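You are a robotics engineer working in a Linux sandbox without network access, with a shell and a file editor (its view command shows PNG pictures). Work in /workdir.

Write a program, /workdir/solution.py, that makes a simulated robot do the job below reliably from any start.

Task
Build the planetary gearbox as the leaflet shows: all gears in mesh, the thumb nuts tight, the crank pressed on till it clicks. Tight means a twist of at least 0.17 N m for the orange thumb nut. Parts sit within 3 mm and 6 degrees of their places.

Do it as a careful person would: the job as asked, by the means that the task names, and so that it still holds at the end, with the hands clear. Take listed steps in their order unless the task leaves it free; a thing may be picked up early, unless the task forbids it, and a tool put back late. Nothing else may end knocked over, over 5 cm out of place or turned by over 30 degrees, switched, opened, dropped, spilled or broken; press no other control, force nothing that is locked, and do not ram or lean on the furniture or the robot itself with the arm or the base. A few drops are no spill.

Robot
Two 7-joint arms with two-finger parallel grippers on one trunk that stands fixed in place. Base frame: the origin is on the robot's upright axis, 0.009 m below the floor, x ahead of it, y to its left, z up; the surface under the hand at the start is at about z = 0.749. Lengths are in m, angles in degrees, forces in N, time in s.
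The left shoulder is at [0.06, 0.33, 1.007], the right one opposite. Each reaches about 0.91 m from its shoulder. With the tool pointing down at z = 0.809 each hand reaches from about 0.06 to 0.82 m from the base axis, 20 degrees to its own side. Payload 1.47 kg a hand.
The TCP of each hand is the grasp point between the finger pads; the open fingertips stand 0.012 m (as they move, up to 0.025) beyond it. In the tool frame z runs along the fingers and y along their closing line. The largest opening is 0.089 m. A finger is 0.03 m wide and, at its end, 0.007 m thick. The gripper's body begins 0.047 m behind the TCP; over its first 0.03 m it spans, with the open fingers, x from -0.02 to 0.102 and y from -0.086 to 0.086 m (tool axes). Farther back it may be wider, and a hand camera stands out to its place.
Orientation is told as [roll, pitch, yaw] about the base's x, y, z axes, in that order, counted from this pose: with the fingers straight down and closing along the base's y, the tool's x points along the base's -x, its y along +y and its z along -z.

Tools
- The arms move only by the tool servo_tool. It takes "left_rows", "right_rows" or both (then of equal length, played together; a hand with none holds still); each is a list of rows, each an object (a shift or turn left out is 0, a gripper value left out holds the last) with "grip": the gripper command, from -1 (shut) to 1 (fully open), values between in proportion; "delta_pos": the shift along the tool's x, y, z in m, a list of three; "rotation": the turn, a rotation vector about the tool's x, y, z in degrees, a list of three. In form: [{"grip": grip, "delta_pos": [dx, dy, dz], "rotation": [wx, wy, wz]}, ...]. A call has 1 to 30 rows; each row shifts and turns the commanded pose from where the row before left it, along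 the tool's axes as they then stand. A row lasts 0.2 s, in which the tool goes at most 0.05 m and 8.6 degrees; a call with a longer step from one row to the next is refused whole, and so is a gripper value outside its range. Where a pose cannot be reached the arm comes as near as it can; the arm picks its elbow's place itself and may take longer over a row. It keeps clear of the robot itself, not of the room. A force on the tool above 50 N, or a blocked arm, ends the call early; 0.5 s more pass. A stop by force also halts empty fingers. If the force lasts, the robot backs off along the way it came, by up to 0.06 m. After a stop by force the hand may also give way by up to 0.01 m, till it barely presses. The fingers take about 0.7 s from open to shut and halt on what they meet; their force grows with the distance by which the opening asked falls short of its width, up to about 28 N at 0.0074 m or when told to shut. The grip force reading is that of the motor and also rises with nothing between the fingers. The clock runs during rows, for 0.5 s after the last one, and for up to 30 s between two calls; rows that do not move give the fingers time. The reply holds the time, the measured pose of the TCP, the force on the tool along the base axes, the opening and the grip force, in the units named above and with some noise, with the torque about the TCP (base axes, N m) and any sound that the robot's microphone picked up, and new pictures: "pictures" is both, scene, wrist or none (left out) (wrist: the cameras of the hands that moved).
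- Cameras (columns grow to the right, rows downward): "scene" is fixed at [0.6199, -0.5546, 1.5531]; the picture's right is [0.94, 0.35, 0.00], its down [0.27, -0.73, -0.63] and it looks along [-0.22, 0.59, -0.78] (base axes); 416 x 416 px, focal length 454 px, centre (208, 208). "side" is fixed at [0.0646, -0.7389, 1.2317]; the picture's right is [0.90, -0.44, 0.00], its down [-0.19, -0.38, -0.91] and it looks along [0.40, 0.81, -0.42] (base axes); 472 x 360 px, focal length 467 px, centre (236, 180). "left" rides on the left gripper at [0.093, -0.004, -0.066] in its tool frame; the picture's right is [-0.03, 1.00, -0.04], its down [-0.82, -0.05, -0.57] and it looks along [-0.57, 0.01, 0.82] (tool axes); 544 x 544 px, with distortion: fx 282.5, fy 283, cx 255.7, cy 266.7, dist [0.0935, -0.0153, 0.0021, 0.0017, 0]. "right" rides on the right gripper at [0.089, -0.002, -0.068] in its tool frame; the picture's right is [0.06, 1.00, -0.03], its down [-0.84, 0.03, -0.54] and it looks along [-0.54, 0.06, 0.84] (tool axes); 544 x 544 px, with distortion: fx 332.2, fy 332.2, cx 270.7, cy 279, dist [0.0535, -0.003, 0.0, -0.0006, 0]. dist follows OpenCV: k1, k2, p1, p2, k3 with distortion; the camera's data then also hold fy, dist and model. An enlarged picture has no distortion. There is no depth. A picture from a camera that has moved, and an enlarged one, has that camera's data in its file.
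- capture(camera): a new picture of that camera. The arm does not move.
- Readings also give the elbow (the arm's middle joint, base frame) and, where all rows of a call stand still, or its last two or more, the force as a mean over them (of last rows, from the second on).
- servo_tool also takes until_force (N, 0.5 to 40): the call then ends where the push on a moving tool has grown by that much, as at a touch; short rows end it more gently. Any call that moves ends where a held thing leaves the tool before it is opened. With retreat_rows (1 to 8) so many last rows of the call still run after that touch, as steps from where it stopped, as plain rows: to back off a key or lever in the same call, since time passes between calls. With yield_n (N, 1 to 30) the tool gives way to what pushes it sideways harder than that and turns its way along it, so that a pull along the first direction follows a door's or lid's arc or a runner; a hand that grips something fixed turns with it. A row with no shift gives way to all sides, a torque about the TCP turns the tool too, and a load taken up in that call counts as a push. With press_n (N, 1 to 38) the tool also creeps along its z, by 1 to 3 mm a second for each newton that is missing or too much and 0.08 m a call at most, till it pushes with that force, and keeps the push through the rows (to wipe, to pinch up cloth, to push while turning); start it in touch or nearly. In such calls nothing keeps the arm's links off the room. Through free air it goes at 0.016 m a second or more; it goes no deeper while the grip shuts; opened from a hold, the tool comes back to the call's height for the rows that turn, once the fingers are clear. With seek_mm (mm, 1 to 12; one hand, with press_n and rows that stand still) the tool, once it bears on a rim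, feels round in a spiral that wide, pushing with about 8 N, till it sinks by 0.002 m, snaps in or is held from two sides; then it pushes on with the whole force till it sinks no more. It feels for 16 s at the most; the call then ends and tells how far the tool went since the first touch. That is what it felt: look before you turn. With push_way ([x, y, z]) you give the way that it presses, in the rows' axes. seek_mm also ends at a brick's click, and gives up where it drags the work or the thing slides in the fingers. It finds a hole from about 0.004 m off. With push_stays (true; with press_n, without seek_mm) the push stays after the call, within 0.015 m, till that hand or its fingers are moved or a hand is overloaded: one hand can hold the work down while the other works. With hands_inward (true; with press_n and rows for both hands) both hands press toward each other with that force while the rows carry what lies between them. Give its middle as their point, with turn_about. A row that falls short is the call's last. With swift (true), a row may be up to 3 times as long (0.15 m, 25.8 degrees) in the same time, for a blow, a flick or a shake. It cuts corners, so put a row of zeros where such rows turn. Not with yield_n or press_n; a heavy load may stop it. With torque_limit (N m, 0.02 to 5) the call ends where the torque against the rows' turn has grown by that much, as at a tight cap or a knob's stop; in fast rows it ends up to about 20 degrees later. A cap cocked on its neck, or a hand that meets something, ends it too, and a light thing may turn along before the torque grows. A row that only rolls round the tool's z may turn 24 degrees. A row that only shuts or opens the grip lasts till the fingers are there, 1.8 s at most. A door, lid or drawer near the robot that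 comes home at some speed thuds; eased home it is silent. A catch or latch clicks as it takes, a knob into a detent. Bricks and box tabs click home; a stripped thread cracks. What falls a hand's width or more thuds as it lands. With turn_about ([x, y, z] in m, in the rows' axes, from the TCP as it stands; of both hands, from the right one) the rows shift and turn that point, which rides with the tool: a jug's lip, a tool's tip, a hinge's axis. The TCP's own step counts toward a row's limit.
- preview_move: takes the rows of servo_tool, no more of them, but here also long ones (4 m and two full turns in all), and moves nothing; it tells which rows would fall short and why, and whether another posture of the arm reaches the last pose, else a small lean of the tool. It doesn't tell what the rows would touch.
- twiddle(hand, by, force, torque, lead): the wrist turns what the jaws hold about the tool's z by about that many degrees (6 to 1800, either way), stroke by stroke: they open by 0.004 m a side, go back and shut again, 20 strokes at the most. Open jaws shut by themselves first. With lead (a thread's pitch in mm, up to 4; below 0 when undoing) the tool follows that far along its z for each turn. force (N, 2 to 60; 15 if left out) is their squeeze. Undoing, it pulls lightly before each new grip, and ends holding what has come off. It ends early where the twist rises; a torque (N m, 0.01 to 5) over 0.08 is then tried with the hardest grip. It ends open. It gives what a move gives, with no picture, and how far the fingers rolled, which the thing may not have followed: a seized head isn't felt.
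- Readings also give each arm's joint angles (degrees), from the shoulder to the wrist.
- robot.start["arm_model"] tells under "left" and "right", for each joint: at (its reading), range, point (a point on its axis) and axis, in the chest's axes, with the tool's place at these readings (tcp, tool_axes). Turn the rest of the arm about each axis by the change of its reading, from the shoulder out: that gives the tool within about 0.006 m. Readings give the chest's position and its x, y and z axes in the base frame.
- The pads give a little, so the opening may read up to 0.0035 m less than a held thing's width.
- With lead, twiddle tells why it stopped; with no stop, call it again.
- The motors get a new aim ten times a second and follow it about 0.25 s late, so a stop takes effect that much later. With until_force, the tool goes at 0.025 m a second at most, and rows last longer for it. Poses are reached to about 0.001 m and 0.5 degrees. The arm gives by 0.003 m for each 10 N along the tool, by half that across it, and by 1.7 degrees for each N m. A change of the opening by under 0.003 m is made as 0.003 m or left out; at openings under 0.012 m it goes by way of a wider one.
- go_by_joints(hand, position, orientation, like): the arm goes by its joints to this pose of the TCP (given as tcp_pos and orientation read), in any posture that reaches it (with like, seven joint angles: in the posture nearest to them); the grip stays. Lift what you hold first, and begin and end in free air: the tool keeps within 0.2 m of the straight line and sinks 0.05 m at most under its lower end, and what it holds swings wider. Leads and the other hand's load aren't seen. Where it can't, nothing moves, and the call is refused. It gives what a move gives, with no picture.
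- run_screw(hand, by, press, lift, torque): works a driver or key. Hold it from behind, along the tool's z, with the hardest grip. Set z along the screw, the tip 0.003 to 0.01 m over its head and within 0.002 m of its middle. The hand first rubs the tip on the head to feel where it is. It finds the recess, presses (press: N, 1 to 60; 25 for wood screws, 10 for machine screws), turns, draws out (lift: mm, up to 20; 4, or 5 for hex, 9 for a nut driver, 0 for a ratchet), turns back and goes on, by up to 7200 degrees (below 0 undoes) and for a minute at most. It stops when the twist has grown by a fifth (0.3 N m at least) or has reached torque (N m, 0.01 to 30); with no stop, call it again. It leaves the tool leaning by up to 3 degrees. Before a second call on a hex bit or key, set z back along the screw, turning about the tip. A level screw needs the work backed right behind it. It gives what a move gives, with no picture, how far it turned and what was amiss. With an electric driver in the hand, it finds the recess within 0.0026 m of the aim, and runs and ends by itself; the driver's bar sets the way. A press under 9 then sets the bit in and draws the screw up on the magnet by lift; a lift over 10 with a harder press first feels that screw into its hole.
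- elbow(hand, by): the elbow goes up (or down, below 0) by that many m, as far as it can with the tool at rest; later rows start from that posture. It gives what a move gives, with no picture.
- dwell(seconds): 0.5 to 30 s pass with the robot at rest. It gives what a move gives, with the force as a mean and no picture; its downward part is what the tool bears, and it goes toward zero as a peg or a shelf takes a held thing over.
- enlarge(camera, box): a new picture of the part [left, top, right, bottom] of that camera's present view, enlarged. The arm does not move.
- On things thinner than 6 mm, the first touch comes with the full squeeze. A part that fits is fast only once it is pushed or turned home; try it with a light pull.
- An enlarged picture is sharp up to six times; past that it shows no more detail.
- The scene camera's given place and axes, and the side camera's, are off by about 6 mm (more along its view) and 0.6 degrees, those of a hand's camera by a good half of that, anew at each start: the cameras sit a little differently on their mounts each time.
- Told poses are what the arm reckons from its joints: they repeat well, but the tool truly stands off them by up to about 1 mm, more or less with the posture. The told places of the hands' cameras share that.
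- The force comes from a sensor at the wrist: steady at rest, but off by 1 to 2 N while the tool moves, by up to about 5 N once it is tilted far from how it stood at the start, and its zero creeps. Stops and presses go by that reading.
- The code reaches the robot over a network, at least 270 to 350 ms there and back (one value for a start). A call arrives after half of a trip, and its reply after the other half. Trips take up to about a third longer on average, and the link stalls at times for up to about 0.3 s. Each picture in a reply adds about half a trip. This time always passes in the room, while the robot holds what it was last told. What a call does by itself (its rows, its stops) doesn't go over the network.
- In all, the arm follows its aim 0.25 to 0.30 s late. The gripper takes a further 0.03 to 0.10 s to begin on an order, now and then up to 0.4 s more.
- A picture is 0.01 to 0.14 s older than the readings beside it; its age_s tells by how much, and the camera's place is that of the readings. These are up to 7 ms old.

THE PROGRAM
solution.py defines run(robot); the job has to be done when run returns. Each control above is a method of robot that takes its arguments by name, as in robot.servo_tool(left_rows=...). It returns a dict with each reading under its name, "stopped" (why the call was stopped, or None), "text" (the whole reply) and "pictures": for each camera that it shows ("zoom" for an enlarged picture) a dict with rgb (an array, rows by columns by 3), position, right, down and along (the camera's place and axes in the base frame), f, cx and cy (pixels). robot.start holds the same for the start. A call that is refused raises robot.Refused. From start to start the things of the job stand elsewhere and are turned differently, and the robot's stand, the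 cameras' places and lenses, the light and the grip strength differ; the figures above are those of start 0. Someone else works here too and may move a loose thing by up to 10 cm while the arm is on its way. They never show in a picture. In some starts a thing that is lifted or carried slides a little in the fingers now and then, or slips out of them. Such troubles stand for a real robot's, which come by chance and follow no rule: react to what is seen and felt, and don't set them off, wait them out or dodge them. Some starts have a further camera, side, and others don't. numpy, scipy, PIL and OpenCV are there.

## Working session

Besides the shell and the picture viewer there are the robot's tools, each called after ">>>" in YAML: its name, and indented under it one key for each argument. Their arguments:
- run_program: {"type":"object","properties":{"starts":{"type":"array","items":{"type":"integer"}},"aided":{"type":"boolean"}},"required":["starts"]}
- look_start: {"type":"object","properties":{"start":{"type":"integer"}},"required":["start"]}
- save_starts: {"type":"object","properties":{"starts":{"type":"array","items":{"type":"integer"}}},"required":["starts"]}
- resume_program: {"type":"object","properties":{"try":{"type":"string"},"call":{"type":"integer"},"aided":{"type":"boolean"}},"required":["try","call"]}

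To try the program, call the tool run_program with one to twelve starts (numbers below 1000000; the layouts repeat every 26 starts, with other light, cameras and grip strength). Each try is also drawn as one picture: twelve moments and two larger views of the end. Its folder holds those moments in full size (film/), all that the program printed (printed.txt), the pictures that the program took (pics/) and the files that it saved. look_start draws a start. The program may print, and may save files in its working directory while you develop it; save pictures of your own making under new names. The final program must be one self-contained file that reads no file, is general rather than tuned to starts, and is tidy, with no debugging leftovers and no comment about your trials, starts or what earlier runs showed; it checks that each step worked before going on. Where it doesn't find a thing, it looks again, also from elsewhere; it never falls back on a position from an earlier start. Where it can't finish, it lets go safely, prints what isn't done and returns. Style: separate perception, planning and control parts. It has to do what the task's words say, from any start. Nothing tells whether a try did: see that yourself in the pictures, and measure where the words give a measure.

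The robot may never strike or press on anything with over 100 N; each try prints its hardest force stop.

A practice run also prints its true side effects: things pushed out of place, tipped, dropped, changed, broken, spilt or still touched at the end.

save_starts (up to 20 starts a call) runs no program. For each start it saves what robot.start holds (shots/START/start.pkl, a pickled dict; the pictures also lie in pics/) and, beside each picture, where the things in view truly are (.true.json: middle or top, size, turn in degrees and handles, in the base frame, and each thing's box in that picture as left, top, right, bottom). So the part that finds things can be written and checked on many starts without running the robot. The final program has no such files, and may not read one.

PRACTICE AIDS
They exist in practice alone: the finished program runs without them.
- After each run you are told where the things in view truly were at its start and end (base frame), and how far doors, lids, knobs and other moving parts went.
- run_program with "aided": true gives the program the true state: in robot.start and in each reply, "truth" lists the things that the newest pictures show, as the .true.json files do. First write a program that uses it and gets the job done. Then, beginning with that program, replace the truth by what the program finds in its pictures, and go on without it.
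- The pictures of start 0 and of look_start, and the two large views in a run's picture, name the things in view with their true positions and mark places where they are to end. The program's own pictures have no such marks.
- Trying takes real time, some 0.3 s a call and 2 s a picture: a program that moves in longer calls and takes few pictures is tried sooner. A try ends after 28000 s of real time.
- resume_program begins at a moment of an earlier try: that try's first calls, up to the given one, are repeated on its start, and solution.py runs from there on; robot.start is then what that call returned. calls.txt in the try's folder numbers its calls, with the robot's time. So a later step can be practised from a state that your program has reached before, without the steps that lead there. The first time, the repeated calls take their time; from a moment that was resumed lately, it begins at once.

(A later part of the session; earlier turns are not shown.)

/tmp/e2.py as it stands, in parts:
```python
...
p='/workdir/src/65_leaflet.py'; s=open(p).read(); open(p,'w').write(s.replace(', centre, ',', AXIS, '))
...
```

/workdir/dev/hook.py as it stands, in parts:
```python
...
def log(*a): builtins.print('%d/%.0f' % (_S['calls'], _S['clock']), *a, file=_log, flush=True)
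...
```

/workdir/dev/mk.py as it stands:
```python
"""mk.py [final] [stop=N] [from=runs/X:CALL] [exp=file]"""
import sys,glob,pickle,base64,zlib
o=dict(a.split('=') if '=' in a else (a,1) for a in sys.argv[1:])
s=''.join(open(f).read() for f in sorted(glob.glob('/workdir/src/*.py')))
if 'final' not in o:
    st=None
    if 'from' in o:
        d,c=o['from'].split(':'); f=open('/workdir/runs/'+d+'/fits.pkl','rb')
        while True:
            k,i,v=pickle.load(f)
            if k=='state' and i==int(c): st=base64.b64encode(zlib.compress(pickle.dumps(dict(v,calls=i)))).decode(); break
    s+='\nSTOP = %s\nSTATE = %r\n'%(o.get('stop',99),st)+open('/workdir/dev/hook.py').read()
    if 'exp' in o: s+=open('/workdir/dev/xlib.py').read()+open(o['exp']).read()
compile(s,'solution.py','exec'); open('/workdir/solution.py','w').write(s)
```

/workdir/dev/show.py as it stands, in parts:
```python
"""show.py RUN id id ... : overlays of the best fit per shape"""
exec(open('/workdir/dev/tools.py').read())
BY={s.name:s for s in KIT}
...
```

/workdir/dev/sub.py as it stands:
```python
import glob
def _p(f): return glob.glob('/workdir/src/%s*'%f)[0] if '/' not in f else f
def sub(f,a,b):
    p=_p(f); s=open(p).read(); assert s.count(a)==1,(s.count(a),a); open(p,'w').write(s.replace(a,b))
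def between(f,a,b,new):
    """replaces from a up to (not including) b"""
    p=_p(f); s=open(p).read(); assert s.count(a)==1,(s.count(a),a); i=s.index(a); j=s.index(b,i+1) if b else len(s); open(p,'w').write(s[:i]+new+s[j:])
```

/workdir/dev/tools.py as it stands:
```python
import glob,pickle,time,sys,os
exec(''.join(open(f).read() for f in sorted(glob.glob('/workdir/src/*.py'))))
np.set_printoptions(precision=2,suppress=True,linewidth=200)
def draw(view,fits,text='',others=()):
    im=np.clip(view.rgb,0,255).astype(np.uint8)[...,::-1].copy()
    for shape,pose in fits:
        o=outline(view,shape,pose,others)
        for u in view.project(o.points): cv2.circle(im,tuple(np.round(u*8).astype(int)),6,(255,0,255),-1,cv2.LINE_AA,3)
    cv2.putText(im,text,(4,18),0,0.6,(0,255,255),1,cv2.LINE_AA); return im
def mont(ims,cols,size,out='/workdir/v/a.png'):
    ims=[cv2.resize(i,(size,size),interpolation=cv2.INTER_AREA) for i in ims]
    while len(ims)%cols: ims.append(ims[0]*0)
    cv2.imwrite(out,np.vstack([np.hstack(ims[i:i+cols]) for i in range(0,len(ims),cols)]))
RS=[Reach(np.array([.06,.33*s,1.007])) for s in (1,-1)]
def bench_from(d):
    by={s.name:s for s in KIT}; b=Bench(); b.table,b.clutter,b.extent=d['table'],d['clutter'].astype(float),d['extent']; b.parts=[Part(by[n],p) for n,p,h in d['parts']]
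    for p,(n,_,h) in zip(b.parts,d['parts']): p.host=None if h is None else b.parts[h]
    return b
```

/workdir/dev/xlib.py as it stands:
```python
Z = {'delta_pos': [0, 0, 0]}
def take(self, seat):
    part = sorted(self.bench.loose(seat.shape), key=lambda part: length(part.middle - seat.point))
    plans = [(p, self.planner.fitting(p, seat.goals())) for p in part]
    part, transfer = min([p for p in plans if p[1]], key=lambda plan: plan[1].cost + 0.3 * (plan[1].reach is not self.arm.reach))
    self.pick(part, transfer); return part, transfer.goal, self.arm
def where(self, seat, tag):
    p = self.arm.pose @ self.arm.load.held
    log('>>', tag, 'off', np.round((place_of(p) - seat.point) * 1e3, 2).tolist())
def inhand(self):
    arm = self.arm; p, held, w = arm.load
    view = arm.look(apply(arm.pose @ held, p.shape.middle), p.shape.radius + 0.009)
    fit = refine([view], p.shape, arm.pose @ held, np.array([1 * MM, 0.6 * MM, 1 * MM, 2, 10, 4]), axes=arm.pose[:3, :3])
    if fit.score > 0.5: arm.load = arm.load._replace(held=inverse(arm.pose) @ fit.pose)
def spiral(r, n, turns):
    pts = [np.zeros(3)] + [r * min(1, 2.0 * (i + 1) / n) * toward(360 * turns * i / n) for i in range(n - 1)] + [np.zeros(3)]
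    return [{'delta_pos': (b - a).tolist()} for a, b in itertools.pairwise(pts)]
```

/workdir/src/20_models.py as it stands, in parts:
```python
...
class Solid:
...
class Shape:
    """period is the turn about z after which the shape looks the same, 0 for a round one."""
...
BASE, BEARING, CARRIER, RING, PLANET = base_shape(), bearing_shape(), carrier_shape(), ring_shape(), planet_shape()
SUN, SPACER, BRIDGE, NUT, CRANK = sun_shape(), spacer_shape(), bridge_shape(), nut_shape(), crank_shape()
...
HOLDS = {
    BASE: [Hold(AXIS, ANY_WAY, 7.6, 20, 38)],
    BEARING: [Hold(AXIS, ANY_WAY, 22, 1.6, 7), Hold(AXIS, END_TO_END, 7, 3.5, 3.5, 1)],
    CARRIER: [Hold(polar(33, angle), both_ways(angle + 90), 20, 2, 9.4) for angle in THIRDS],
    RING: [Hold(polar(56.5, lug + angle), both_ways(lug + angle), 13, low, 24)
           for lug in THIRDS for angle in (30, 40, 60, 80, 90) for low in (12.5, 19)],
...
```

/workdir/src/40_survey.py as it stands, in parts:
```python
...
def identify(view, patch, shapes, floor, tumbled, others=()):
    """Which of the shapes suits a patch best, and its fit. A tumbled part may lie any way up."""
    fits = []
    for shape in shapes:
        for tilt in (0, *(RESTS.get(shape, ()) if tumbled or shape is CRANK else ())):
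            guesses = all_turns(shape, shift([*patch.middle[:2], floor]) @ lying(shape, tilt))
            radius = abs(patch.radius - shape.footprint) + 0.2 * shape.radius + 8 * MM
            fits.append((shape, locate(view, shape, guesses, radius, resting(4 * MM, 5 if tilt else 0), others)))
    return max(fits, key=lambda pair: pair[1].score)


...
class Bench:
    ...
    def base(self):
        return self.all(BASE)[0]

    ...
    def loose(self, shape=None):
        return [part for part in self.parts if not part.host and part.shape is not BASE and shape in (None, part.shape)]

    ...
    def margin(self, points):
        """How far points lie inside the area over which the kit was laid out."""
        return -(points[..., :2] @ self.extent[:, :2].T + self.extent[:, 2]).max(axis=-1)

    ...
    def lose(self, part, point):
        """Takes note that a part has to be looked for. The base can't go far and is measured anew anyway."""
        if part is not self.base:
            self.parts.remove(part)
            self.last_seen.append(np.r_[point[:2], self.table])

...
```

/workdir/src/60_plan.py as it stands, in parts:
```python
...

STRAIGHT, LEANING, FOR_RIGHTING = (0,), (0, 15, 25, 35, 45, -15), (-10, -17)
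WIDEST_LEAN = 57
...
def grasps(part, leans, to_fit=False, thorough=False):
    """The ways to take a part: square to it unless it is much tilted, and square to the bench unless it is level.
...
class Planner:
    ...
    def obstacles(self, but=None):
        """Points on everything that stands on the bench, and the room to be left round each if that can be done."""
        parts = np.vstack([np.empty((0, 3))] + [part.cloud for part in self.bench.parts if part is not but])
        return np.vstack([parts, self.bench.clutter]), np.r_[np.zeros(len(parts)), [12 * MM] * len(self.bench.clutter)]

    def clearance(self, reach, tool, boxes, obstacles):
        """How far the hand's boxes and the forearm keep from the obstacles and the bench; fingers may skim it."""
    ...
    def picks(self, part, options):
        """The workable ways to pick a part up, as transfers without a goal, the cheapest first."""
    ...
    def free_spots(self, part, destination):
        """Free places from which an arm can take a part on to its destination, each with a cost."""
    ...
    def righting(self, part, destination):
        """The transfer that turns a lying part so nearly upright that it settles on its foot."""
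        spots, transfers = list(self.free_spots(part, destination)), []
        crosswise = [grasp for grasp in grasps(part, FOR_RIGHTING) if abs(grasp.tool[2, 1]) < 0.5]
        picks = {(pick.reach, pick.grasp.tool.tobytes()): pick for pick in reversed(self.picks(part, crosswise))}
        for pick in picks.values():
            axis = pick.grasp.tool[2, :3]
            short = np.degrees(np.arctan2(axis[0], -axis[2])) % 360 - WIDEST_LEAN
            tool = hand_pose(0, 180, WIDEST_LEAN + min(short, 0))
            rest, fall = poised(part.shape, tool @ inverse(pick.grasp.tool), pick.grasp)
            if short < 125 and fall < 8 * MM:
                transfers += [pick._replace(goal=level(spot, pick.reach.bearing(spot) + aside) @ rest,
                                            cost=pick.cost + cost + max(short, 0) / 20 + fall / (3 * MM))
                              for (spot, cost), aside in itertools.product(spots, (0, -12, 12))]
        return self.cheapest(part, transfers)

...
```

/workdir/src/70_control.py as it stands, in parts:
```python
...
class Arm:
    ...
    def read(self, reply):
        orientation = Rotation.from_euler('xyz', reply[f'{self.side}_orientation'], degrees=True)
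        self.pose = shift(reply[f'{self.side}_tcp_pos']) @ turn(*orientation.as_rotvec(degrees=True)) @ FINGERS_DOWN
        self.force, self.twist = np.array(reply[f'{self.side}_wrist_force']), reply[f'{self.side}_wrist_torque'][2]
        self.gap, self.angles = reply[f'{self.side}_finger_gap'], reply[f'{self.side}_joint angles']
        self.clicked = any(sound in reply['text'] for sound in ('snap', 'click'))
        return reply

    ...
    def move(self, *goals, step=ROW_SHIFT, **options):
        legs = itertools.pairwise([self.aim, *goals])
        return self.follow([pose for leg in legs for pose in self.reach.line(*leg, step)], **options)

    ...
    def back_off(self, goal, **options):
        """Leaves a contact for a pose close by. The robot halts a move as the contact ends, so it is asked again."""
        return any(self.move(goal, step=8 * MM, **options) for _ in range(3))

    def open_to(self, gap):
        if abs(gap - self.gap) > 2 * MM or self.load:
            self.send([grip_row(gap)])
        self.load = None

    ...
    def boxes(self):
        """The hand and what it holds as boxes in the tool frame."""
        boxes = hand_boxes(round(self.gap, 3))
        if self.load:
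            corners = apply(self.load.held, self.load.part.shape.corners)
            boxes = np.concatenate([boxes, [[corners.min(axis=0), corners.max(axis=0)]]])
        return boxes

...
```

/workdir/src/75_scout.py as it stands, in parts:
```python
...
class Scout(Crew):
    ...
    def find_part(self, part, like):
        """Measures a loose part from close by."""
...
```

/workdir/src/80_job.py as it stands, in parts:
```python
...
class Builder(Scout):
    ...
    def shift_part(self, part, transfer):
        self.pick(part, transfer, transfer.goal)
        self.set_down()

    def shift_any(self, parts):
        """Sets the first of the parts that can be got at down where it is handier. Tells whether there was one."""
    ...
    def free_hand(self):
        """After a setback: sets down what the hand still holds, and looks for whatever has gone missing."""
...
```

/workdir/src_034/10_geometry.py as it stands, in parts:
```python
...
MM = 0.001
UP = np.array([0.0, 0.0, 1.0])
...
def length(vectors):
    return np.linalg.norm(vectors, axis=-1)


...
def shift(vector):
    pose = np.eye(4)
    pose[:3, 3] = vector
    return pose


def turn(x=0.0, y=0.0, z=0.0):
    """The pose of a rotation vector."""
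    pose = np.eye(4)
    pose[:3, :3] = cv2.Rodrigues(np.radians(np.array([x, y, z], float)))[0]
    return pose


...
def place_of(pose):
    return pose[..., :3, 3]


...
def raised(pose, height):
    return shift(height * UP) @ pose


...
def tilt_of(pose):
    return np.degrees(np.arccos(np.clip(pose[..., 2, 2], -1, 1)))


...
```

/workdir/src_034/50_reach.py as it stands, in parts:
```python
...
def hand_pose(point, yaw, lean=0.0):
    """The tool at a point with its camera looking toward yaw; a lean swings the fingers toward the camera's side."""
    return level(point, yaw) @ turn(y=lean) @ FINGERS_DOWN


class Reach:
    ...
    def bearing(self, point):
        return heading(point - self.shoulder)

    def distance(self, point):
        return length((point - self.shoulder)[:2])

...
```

```bash
cd /workdir && dev/D 036; cat dev/P | head -20; dev/P 036 | cut -c1-900
```

```text
start4 seated 5 259/404 wall 402 relays 0 | 
#!/usr/bin/env python3
"""P RUN: presses (z/F/gap) and the inspection after"""
import sys,glob,re
for d in sorted(glob.glob('/workdir/runs/%s*'%sys.argv[1]),key=lambda d:int(d.split('start')[1])):
    cur=None
    for l in open(d+'/log.txt'):
        if 'PRESS_HOME' in l:
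            m=re.search(r'HOME (\w+)\(\S+ \S+ (\S+) \S+ (t\S+)\).*?(\S+) ?\]',l); cur=['%s@%s %s z%s %s>%s:'%(d.split('start')[1],l.split('/')[0],m[1][:2],m[2],m[3],m[4])]; ins=False; z0=None; fit=''
        elif cur:
            if 'INSPECT' in l: ins=True
            m=re.search(r'servo \w (\d+) .*?\[([^\]]*)\].*F \[([^\]]*)\].*gap(\S+)',l)
            if m and not ins:
                z=float(m[2].split()[2]); f=float(m[3].split()[2])
                if 'TOUCH' in l: z0=z
                elif z0 and f>2: cur.append('%.1f/%.0f%s'%(z0-z,f,'g'+m[4] if float(m[4])>16.5 else ''))
            m=re.search(r'fit \[\d+, \d+\] \w+ \(\S+ \S+ (\S+) \S+ (\S+)\)',l)
            if m: fit=m[1]+' '+m[2]
            if 'SEATED' in l or 'SETBACK' in l: print(*cur,'=>',fit,'' if 'SEATED' in l else 'XXX'); cur=None
4@126 be z37.7 t0.1>14.3: 0.0/5 0.2/12 0.5/17 2.1/20 3.7/24 5.4/27 9.6/27 12.9/27 16.9/27 20.9/27 23.9/29 23.9/36 23.9/40 23.9/42 => 14.6 t0.5 
4@181 be z31.0 t0.0>24.6: 0.1/6 0.3/13 2.6/15 3.7/20 6.1/23 7.7/26 8.1/32 8.2/40 => 23.8 t1.6 
4@213 be z30.9 t0.4>24.6: 0.2/9 0.5/18 2.8/19 4.0/27 6.7/28 7.8/35 8.1/43 => 23.6 t0.7 
4@243 be z30.8 t0.2>24.6: 0.2/8 0.3/15 2.5/18 3.0/24 4.7/28 7.6/29 7.9/36 7.9/42 => 23.6 t2.6 
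```

```bash
cd /workdir && python3 - <<'E'
exec(open('/workdir/dev/sub.py').read())
sub('/workdir/dev/tools.py',"else b.parts[h]\n","else b.parts[h]\n    b.built=[b.parts[i] for i in d['built']] if 'built' in d else [p for p in b.parts if p.host]\n")
E
grep CHECKPOINT runs/034_start17/log.txt | tail -1; python3 dev/mk.py from=034_start17:$(grep CHECKPOINT runs/034_start17/log.txt | tail -1 | cut -d' ' -f3)
```

```text
500/781 CHECKPOINT 500 seat 14 wall 1109
```

>>> resume_program:
  try: "034_start17"
  call: 501

```text
start 17: the program ran to its end; ended at 1439 s after 291 calls; force stops 0; side effects: none; picture: runs/037_start17/film.png
truly, at the start (base frame, m): gearbox base middle [0.471, 0.074, 0.774], turned -87.0 degrees; red bearing middle [0.471, 0.212, 0.74], turned 104.0 degrees; red bearing middle [0.604, 0.166, 0.74], turned 26.0 degrees; red bearing middle [0.301, -0.03, 0.74], turned 16.0 degrees; red bearing middle [0.412, -0.254, 0.74], turned 134.0 degrees; red bearing middle [0.309, 0.072, 0.74], turned -94.0 degrees; planet carrier middle [0.667, 0.394, 0.746], turned 32.0 degrees; ring gear middle [0.323, 0.393, 0.748], turned 89.0 degrees; planet gear middle [0.359, 0.285, 0.749], turned -49.0 degrees; planet gear middle [0.585, 0.343, 0.749], turned 1.0 degrees; planet gear middle [0.578, 0.238, 0.749], turned -12.0 degrees; sun gear middle [0.702, -0.237, 0.764], turned 1.0 degrees; three-armed bridge middle [0.471, -0.122, 0.741], turned -75.0 degrees; white spacer middle [0.363, -0.183, 0.745], turned -58.0 degrees; white spacer middle [0.319, 0.149, 0.745], turned 132.0 degrees; white spacer middle [0.277, -0.239, 0.745], turned -88.0 degrees
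truly, at the end (base frame, m): gearbox base middle [0.47, 0.072, 0.774], turned -88.0 degrees; red bearing middle [0.47, 0.072, 0.754], turned 111.0 degrees; red bearing middle [0.449, 0.101, 0.764], turned 106.0 degrees; red bearing middle [0.506, 0.076, 0.764], turned 30.0 degrees; red bearing middle [0.469, 0.072, 0.8], turned 129.0 degrees; red bearing middle [0.455, 0.039, 0.764], turned -99.0 degrees; planet carrier middle [0.479, 0.073, 0.76], turned 6.0 degrees; ring gear middle [0.465, 0.079, 0.762], turned 32.0 degrees; planet gear middle [0.449, 0.101, 0.774], turned -66.0 degrees; planet gear middle [0.506, 0.076, 0.774], turned -5.0 degrees; planet gear middle [0.456, 0.039, 0.774], turned -4.0 degrees; sun gear middle [0.47, 0.072, 0.788], turned 4.0 degrees; three-armed bridge middle [0.487, 0.072, 0.797], turned -88.0 degrees; white spacer middle [0.541, 0.075, 0.783], turned -66.0 degrees; white spacer middle [0.436, 0.009, 0.783], turned 126.0 degrees; white spacer middle [0.432, 0.133, 0.783], turned -132.0 degrees
The gearbox is built.
```

```bash
cd /workdir && dev/D 037; cat runs/037*/printed.txt
```

```text
start17 seated 5 791/1439 wall 2585 relays 5 | 646[3]:thumb nut is not between fingers as planned; 664[3]:thumb nut is not where it was; 688[3]:thumb nut is not where it was
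The gearbox is built.
```

```bash
cd /workdir && grep -E "CHECKPOINT|UNWIND" runs/037*/log.txt | tr '\n' ';' | cut -c1-900; echo; W=170 dev/L 037_17 628 700 "SHIFT|PICK|SETBACK|fit.*nut|uf|LET_GO" | head -50
```

```text
501/788 CHECKPOINT 501 seat 14 wall 917;534/840 CHECKPOINT 534 seat 15 wall 1071;584/953 CHECKPOINT 584 seat 16 wall 1535;634/1064 CHECKPOINT 634 seat 17 wall 1902;636/1076 UNWIND;665/1166 UNWIND;684/1227 UNWIND;751/1365 CHECKPOINT 751 seat 18 wall 2433;

632 fit [630, 632] thumb nut (432.3 132.7 65.0 y-139.0 t0.4) d [-0. -0.1 0.6] dy-3.5 s0.97
632 fit [630, 632] thumb nut (432.3 132.7 65.0 y-139.0 t0.4) d [0.3 -0.1 2.6] dy-3.5 s0.98
632 fit [630, 632] thumb nut (432.3 132.7 65.0 y-139.0 t0.4) d [-0.4 -0.1 -1.4] dy-3.5 s0.97
634 PICK thumb nut(311.2 -241.9 -0.0 y10.6 t0.0) T(L c0.8 open38 goal(438.0 9.9 65.3 y2.7 t0.0)) (311.2 -241.9 -0.0 y10.6 t0.0)
640 fit thumb nut (311.2 -241.8 -0.1 y10.7 t0.0) d [0. 0.1 -0.] dy0.1 s1.00
646 SETBACK the thumb nut is not between the fingers as planned
651 fit thumb nut (386.3 -258.9 -0.2 y8.7 t0.0) d [0.8 -1.9 -0.2] dy8.7 s0.99
651 fit thumb nut (379.5 -253.7 10.5 y49.3 t76.0) d [-6. -3.2 -1.7] dy-10.7 s0.95
651 fit thumb nut (386.8 -259.2 15.0 y8.6 t1.0) d [1.3 -2.2 2.] dy-6.4 s0.99
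651 SHIFT_ANY 
651 SHIFT_PART thumb nut(386.8 -259.2 15.0 y8.6 t1.0) T(L c6.9 open38 goal(407.0 -244.8 15.9 y-128.4 t67.0))
651 PICK thumb nut(386.8 -259.2 15.0 y8.6 t1.0) T(L c6.9 open38 goal(407.0 -244.8 15.9 y-128.4 t67.0)) (407.0 -244.8 15.9 y-128.4 t67.0)
654 fit thumb nut (385.6 -258.5 15.0 y8.5 t1.0) d [-1.1 0.7 0.1] dy-0.1 s0.99
658 fit thumb nut (385.6 -258.7 16.0 y8.8 t0.4) d [0.2 -0.4 0.9] dy0.3 s0.93
660 LET_GO 0.0070
661 SHIFT_ANY 
661 SHIFT_PART thumb nut(407.2 -244.3 15.8 y-128.2 t67.1) T(R c3.5 open38 goal(535.7 -131.8 6.0 y-102.7 t45.9))
661 PICK thumb nut(407.2 -244.3 15.8 y-128.2 t67.1) T(R c3.5 open38 goal(535.7 -131.8 6.0 y-102.7 t45.9)) (535.7 -131.8 6.0 y-102.7 t45.9)
664 fit thumb nut (404.5 -251.2 15.8 y-126.8 t67.7) d [-2.7 -6.8 -0.1] dy1.4 s0.11
664 fit thumb nut (419.1 -254.1 15.7 y-145.1 t68.6) d [11.8 -9.8 -0.2] dy13.2 s0.29
664 SETBACK the thumb nut is not where it was
671 fit thumb nut (421.5 -263.8 -1.6 y18.5 t0.0) d [1.5 -0.8 -1.6] dy-11.5 s0.95
671 fit thumb nut (412.7 -255.5 13.4 y48.2 t86.3) d [-7.3 1. 1.3] dy-11.8 s0.31
671 fit thumb nut (421.4 -263.6 14.6 y-11.4 t0.9) d [1.4 -0.6 1.6] dy3.6 s0.96
671 SHIFT_ANY 
671 SHIFT_PART thumb nut(421.4 -263.6 14.6 y-11.4 t0.9) T(L c7.0 open38 goal(446.6 -245.1 16.0 y90.2 t66.6))
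671 PICK thumb nut(421.4 -263.6 14.6 y-11.4 t0.9) T(L c7.0 open38 goal(446.6 -245.1 16.0 y90.2 t66.6)) (446.6 -245.1 16.0 y90.2 t66.6)
674 fit thumb nut (421.5 -262.9 14.6 y-11.5 t0.7) d [0.1 0.7 0.1] dy-0.1 s1.00
679 fit thumb nut (422.0 -262.4 15.8 y-11.9 t0.4) d [0.4 0.2 1.2] dy-0.2 s0.95
681 LET_GO 0.0070
682 SHIFT_ANY 
682 SHIFT_PART thumb nut(446.8 -244.8 15.4 y89.6 t66.6) T(R c3.5 open38 goal(535.7 -131.8 6.1 y44.6 t46.4))
682 PICK thumb nut(446.8 -244.8 15.4 y89.6 t66.6) T(R c3.5 open38 goal(535.7 -131.8 6.1 y44.6 t46.4)) (535.7 -131.8 6.1 y44.6 t46.4)
688 fit thumb nut (442.7 -251.5 15.4 y86.7 t67.0) d [-4.1 -6.7 -0.] dy-2.9 s0.09
688 fit thumb nut (457.1 -253.9 15.1 y70.8 t69.3) d [10.3 -9.1 -0.3] dy11.2 s0.31
688 SETBACK the thumb nut is not where it was
692 fit thumb nut (460.1 -263.8 -0.7 y20.1 t0.0) d [1.1 -0.8 -0.7] dy-9.9 s0.96
692 fit thumb nut (456.6 -259.0 7.8 y31.8 t70.8) d [-2.4 -2.5 -4.3] dy1.8 s0.62
692 fit thumb nut (460.2 -263.9 14.9 y-9.9 t1.0) d [1.2 -0.9 1.9] dy5.1 s0.95
692 PICK thumb nut(460.1 -263.8 -0.7 y20.1 t0.0) T(R c0.8 open38 goal(438.0 9.9 65.3 y32.7 t0.0)) (460.1 -263.8 -0.7 y20.1 t0.0)
694 fit thumb nut (460.1 -263.0 -0.7 y19.8 t0.0) d [0. 0.8 0.] dy-0.3 s1.00
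699 fit thumb nut (459.7 -263.2 -0.0 y19.7 t0.5) d [0.2 -0.4 0.6] dy-0.2 s0.96
```

```bash
cd /workdir && python3 - <<'E'
exec(open('/workdir/dev/sub.py').read())
sub('60',"(-10, -17)","(-10, -17, -25)")
sub('60',"short < 125","short < 102")
sub('60','''so nearly upright that it settles on its foot."""''','''so nearly upright that it settles on its foot, or one that is upside
        down on to its side."""''')
sub('40',"return max(fits, key=lambda pair: pair[1].score)","return max(fits, key=lambda pair: pair[1].score - tilt_of(pair[1].pose) / 2000)")
E
cat > dev/x41.py <<'E'
_done=[]
def experiment(self):
    if _done: return
    _done.append(1); b=self.bench
    for shape in (NUT,NUT,PLANET,PLANET,SUN):
        best=None
        for part in b.loose(shape):
            if part in _done or not part.upright: continue
            for pick in self.planner.picks(part,grasps(part,(-25,)))[:1]:
                if not best or pick.cost<best[1].cost: best=part,pick
        if not best: continue
        part,pick=best
        try:
            self.pick(part,pick._replace(goal=part.pose),part.pose); arm=self.arm; r=arm.reach
            ob=self.planner.obstacles(part); opts=[]
            for spot,c in self.planner.free_spots(part,b.base.middle):
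                t=hand_pose(spot+0.1*UP,r.bearing(spot)+180,100)
                room=length((ob[0]-spot)[:,:2]).min()
                if r.distance(spot)>0.6 and b.margin(spot)>.05 and self.planner.clearance(r,t,arm.boxes(),ob)>.003: opts.append((-room,t))
            t=min(opts,key=lambda o:o[0])[1]
            arm.move(raised(arm.aim,.12),raised(t,.08),t); arm.open_to(.06); b.lose(part,place_of(t)); arm.move(raised(t,.1))
            self.free_hand(); _done.append(b.parts[-1]); log('FOUND',b.parts[-1].shape.name,tilt_of(b.parts[-1].pose))
        except Setback: self.free_hand()
    for _ in range(12):
        ly=[p for p in b.loose() if not p.upright and p.shape is not CRANK]
        try:
            log('LYING',[(p.shape.name,round(tilt_of(p.pose))) for p in ly])
            if not self.shift_any(ly): break
            self.find_part(ly[0],self.arm.aim)
        except Setback: self.free_hand()
    raise SystemExit
E
grep CHECKPOINT runs/034_start9/log.txt | head -1; python3 dev/mk.py from=034_start9:104 exp=dev/x41.py
```

```text
104/153 CHECKPOINT 104 seat 0 wall 144
```

>>> resume_program:
  try: "034_start9"
  call: 104

```text
start 9: the program ran to its end; ended at 175 s after 9 calls; force stops 0; side effects: pg nut is still touched; picture: runs/038_start9/film.png
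truly, at the start (base frame, m): gearbox base middle [0.561, -0.022, 0.777], turned -74.0 degrees; red bearing middle [0.636, 0.271, 0.743], turned 150.0 degrees; red bearing middle [0.444, -0.004, 0.743], turned -37.0 degrees; red bearing middle [0.448, -0.189, 0.743], turned -70.0 degrees; red bearing middle [0.751, -0.171, 0.743], turned -121.0 degrees; red bearing middle [0.683, -0.024, 0.743], turned -4.0 degrees; planet carrier middle [0.537, 0.216, 0.749], turned 179.0 degrees; ring gear middle [0.388, 0.2, 0.752], turned 76.0 degrees; planet gear middle [0.666, 0.321, 0.752], turned 162.0 degrees; planet gear middle [0.434, -0.375, 0.752], turned 141.0 degrees; planet gear middle [0.73, 0.047, 0.752], turned 19.0 degrees; sun gear middle [0.85, -0.221, 0.768], turned 156.0 degrees; three-armed bridge middle [0.582, -0.25, 0.744], turned -86.0 degrees; white spacer middle [0.544, -0.355, 0.749], turned 88.0 degrees; white spacer middle [0.597, -0.394, 0.749], turned -22.0 degrees; white spacer middle [0.739, -0.251, 0.749], turned 147.0 degrees
truly, at the end (base frame, m): gearbox base middle [0.561, -0.022, 0.777], turned -74.0 degrees; red bearing middle [0.636, 0.271, 0.743], turned 150.0 degrees; red bearing middle [0.444, -0.004, 0.743], turned -37.0 degrees; red bearing middle [0.448, -0.189, 0.743], turned -70.0 degrees; red bearing middle [0.751, -0.171, 0.743], turned -121.0 degrees; red bearing middle [0.683, -0.024, 0.743], turned -4.0 degrees; planet carrier middle [0.537, 0.216, 0.749], turned 179.0 degrees; ring gear middle [0.388, 0.2, 0.752], turned 76.0 degrees; planet gear middle [0.666, 0.321, 0.752], turned 162.0 degrees; planet gear middle [0.434, -0.375, 0.752], turned 141.0 degrees; planet gear middle [0.73, 0.047, 0.752], turned 19.0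 degrees; sun gear middle [0.85, -0.221, 0.768], turned 156.0 degrees; three-armed bridge middle [0.582, -0.25, 0.744], turned -86.0 degrees; white spacer middle [0.544, -0.355, 0.749], turned 88.0 degrees; white spacer middle [0.597, -0.394, 0.749], turned -22.0 degrees; white spacer middle [0.739, -0.251, 0.749], turned 147.0 degrees
CRASH ution.py", line 2207, in _persist2
    if 'experiment' in globals(): experiment(self)
                                  ~~~~~~~~~~^^^^^^
  File "solution.py", line 2259, in experiment
    t=min(opts,key=lambda o:o[0])[1]
      ~~~^^^^^^^^^^^^^^^^^^^^^^^^
ValueError: min() iterable argument is empty
```

```bash
cd /workdir && dev/D 038; dev/L 038_9 0 9999 "FOUND|LYING|UNWIND"
```

```text
start9 seated 0 113/174 wall 101 relays 0 | CRASH File "solution.py", line 2259, in experiment t=min(opts,key=lambda o:o[0])[1] ~~~^^^^^^^^^^^^^^^^^^^^^^^^ ValueError: min() iterable argument is empty 
```

```bash
cd /workdir && sed -i 's/spot+0.1\*UP,r.bearing(spot)+180,100/spot+0.085*UP,r.bearing(spot)+180,92/' dev/x41.py && python3 dev/mk.py from=034_start9:104 exp=dev/x41.py
```

```text
(no output)
```

>>> resume_program:
  try: "034_start9"
  call: 104

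```text
start 9: the program ran to its end; ended at 174 s after 9 calls; force stops 0; side effects: pg nut is still touched; picture: runs/039_start9/film.png
truly, at the start (base frame, m): gearbox base middle [0.561, -0.022, 0.777], turned -74.0 degrees; red bearing middle [0.636, 0.271, 0.743], turned 150.0 degrees; red bearing middle [0.444, -0.004, 0.743], turned -37.0 degrees; red bearing middle [0.448, -0.189, 0.743], turned -70.0 degrees; red bearing middle [0.751, -0.171, 0.743], turned -121.0 degrees; red bearing middle [0.683, -0.024, 0.743], turned -4.0 degrees; planet carrier middle [0.537, 0.216, 0.749], turned 179.0 degrees; ring gear middle [0.388, 0.2, 0.752], turned 76.0 degrees; planet gear middle [0.666, 0.321, 0.752], turned 162.0 degrees; planet gear middle [0.434, -0.375, 0.752], turned 141.0 degrees; planet gear middle [0.73, 0.047, 0.752], turned 19.0 degrees; sun gear middle [0.85, -0.221, 0.768], turned 156.0 degrees; three-armed bridge middle [0.582, -0.25, 0.744], turned -86.0 degrees; white spacer middle [0.544, -0.355, 0.749], turned 88.0 degrees; white spacer middle [0.597, -0.394, 0.749], turned -22.0 degrees; white spacer middle [0.739, -0.251, 0.749], turned 147.0 degrees
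truly, at the end (base frame, m): gearbox base middle [0.561, -0.022, 0.777], turned -74.0 degrees; red bearing middle [0.636, 0.271, 0.743], turned 150.0 degrees; red bearing middle [0.444, -0.004, 0.743], turned -37.0 degrees; red bearing middle [0.448, -0.189, 0.743], turned -70.0 degrees; red bearing middle [0.751, -0.171, 0.743], turned -121.0 degrees; red bearing middle [0.683, -0.024, 0.743], turned -4.0 degrees; planet carrier middle [0.537, 0.216, 0.749], turned 179.0 degrees; ring gear middle [0.388, 0.2, 0.752], turned 76.0 degrees; planet gear middle [0.666, 0.321, 0.752], turned 162.0 degrees; planet gear middle [0.434, -0.375, 0.752], turned 141.0 degrees; planet gear middle [0.73, 0.047, 0.752], turned 19.0 degrees; sun gear middle [0.85, -0.221, 0.768], turned 156.0 degrees; three-armed bridge middle [0.582, -0.25, 0.744], turned -86.0 degrees; white spacer middle [0.544, -0.355, 0.749], turned 88.0 degrees; white spacer middle [0.597, -0.394, 0.749], turned -22.0 degrees; white spacer middle [0.739, -0.251, 0.749], turned 147.0 degrees
CRASH ution.py", line 2207, in _persist2
    if 'experiment' in globals(): experiment(self)
                                  ~~~~~~~~~~^^^^^^
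  File "solution.py", line 2259, in experiment
    t=min(opts,key=lambda o:o[0])[1]
      ~~~^^^^^^^^^^^^^^^^^^^^^^^^
ValueError: min() iterable argument is empty
```

```bash
cd /workdir && dev/D 039; dev/L 039_9 0 9999 "FOUND|LYING|UNWIND"
```

```text
start9 seated 0 113/173 wall 14 relays 0 | CRASH File "solution.py", line 2259, in experiment t=min(opts,key=lambda o:o[0])[1] ~~~^^^^^^^^^^^^^^^^^^^^^^^^ ValueError: min() iterable argument is empty 
```

```bash
cd /workdir && cat > dev/x41.py <<'E'
def flipped(s):
    h=s.height/MM; f=Shape(s.name,s.tint,s.period,[Solid(x.tint,x.corners/MM*[1,-1,-1]+[0,0,h]) for x in s.solids])
    HOLDS[f]=[k._replace(low=h-k.high,high=h-k.low) for k in HOLDS[s]]; return f,shift(s.height*UP)@turn(x=180)
def refind(self,part):
    self.bench.lose(part,part.middle); self.free_hand(); part=self.bench.parts[-1]; log('FOUND',part.shape.name,tilt_of(part.pose)); return part
def experiment(self):
    b=self.bench
    for shape in (NUT,PLANET):
        part=min(b.loose(shape),key=lambda p:abs(min(r.distance(p.middle) for r in self.planner.reaches)-.45)); f,F=flipped(shape)
        try:
            for _ in range(2):
                keep=part.pose; part.shape,part.pose=f,keep@F; t=self.planner.righting(part,b.base.middle); part.shape,part.pose=shape,keep
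                if not t: log('NOFLIP'); break
                self.shift_part(part,t._replace(goal=t.goal@F,grasp=t.grasp._replace(tool=F@t.grasp.tool))); self.arm.open_to(self.arm.gap+.012); self.arm.back_off(self.arm.aim@shift(-0.03*UP))
                part=refind(self,part)
            for _ in range(4):
                if part.upright or not self.shift_any([part]): break
                part=refind(self,part)
        except Setback: self.free_hand()
    raise SystemExit
E
python3 dev/mk.py from=034_start9:104 exp=dev/x41.py
```

```text
(no output)
```

>>> resume_program:
  try: "034_start9"
  call: 104

```text
start 9: the program ran to its end; ended at 381 s after 101 calls; force stops 0; side effects: none; picture: runs/040_start9/film.png
truly, at the start (base frame, m): gearbox base middle [0.561, -0.022, 0.777], turned -74.0 degrees; red bearing middle [0.636, 0.271, 0.743], turned 150.0 degrees; red bearing middle [0.444, -0.004, 0.743], turned -37.0 degrees; red bearing middle [0.448, -0.189, 0.743], turned -70.0 degrees; red bearing middle [0.751, -0.171, 0.743], turned -121.0 degrees; red bearing middle [0.683, -0.024, 0.743], turned -4.0 degrees; planet carrier middle [0.537, 0.216, 0.749], turned 179.0 degrees; ring gear middle [0.388, 0.2, 0.752], turned 76.0 degrees; planet gear middle [0.666, 0.321, 0.752], turned 162.0 degrees; planet gear middle [0.434, -0.375, 0.752], turned 141.0 degrees; planet gear middle [0.73, 0.047, 0.752], turned 19.0 degrees; sun gear middle [0.85, -0.221, 0.768], turned 156.0 degrees; three-armed bridge middle [0.582, -0.25, 0.744], turned -86.0 degrees; white spacer middle [0.544, -0.355, 0.749], turned 88.0 degrees; white spacer middle [0.597, -0.394, 0.749], turned -22.0 degrees; white spacer middle [0.739, -0.251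, 0.749], turned 147.0 degrees
truly, at the end (base frame, m): gearbox base middle [0.561, -0.022, 0.777], turned -74.0 degrees; red bearing middle [0.636, 0.271, 0.743], turned 150.0 degrees; red bearing middle [0.444, -0.004, 0.743], turned -37.0 degrees; red bearing middle [0.448, -0.189, 0.743], turned -70.0 degrees; red bearing middle [0.751, -0.171, 0.743], turned -121.0 degrees; red bearing middle [0.683, -0.024, 0.743], turned -4.0 degrees; planet carrier middle [0.537, 0.216, 0.749], turned 179.0 degrees; ring gear middle [0.388, 0.2, 0.752], turned 76.0 degrees; planet gear middle [0.666, 0.321, 0.752], turned 162.0 degrees; planet gear middle [0.604, -0.321, 0.752], turned 106.0 degrees; planet gear middle [0.73, 0.047, 0.752], turned 19.0 degrees; sun gear middle [0.85, -0.221, 0.768], turned 156.0 degrees; three-armed bridge middle [0.582, -0.25, 0.744], turned -86.0 degrees; white spacer middle [0.544, -0.355, 0.749], turned 88.0 degrees; white spacer middle [0.597, -0.394, 0.749], turned -22.0 degrees; white spacer middle [0.739, -0.251, 0.749], turned 147.0 degrees
```

```bash
cd /workdir && dev/D 040; dev/L 040_9 0 9999 "FOUND|NOFLIP|UNWIND|SHIFT_PART"
```

```text
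start9 seated 0 205/379 wall 186 relays 6 | 
105 SHIFT_PART thumb nut(418.5 -304.3 -0.0 y20.8 t0.0) T(R c7.6 open38 goal(696.4 -340.1 11.5 y-83.0 t82.0))
122 FOUND thumb nut 89.54233772712712
122 SHIFT_PART thumb nut(695.6 -342.0 11.0 y-90.9 t89.5) T(R c2.5 open38 goal(692.5 -340.6 16.4 y-116.7 t23.5))
138 FOUND thumb nut 177.61775777015984
138 SHIFT_PART thumb nut(689.1 -340.6 12.3 y1.7 t2.4) T(R c8.8 open38 goal(683.6 -339.7 18.6 y-89.7 t80.1))
149 UNWIND
155 FOUND thumb nut 89.98353743718586
155 SHIFT_PART thumb nut(681.4 -341.8 13.9 y86.9 t90.0) T(R c2.5 open38 goal(687.5 -339.4 2.7 y93.0 t23.0))
170 FOUND thumb nut 0.0
170 SHIFT_PART planet gear(433.8 -374.9 -0.0 y20.5 t0.0) T(R c7.0 open54 goal(622.4 -319.8 19.7 y-81.0 t82.0))
183 UNWIND
189 FOUND planet gear 89.46053314745213
189 SHIFT_PART planet gear(623.3 -320.1 19.1 y-88.7 t89.5) T(R c2.1 open54 goal(613.6 -319.9 26.4 y-103.2 t16.5))
205 FOUND planet gear 0.0
```

```bash
cd /workdir && dev/L 040_9 136 138 "fit"; dev/L 040_9 168 170 "fit";  dev/L 040_9 200 205 "fit"; python3 dev/show.py 040_start9 138 170 205; dev/J 040_9 144 153; dev/J 040_9 179 187
```

```text
138 fit thumb nut (689.1 -341.0 -4.2 y1.7 t0.0) d [-0.9 0. -4.2] dy1.7 s0.77
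138 fit thumb nut (684.1 -349.4 10.6 y149.9 t87.6) d [-5.9 -14.9 -1.6] dy-0.1 s0.32
138 fit thumb nut (689.1 -340.6 12.3 y1.7 t2.4) d [-0.9 0.4 -0.7] dy-13.3 s0.93
170 fit thumb nut (686.7 -340.0 -1.3 y5.9 t0.0) d [-0.3 -2. -1.3] dy5.9 s0.99
170 fit thumb nut (684.1 -333.3 10.3 y14.7 t64.0) d [-2.9 -1.8 -1.9] dy14.7 s0.74
170 fit thumb nut (686.8 -340.0 14.7 y5.8 t0.3) d [-0.2 -2. 1.7] dy-9.2 s0.99
205 fit planet gear (604.4 -321.1 8.8 y16.1 t0.0) d [-1.6 3.4 8.8] dy-13.9 s0.89
205 fit planet gear (609.5 -330.0 14.2 y-147.9 t83.6) d [3.5 -18. -5.8] dy2.1 s0.44
205 fit planet gear (601.8 -316.3 24.1 y19.2 t41.9) d [-4.2 0.5 -0.9] dy1.1 s0.51
205 fit planet gear (604.5 -321.1 24.2 y-14.1 t1.3) d [-1.5 3.4 -0.8] dy0.9 s0.81
146 r 18 [ 668 -339 57] [ -0 56 177] J -45 39 43 118 -162 26 139
149 r 20 [ 651 -260 251] [ 0 0 -61 ] J -36 40 65 79 -36 83 -92
150 r 23 [ 659 -329 380] [ 0 39 -179] J -112 8 115 113 -16 32 10
151 go_by r 0 [ 749 -330 409] [ -0 39 179] J -5 14 6 87 -2 39 2
152 r 17 [ 652 -260 252] [ 0 -0 -60] J -10 26 22 80 -10 76 -107
182 r 4 [ 569 -321 45] [ 0 57 -178] J -56 30 52 140 -172 37 148
183 r 19 [ 616 -320 267 ] [ 0 20 -59] J -52 57 86 73 -37 98 -96
184 r 26 [ 660 -330 380] [ -0 39 179] J -91 25 102 110 -44 40 29
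185 go_by r 0 [ 750 -330 410] [ 0 39 180 ] J -4 14 5 87 -2 39 1
186 r 17 [ 615 -320 266] [ 0 20 -58] J -22 28 22 76 7 89 -123
```

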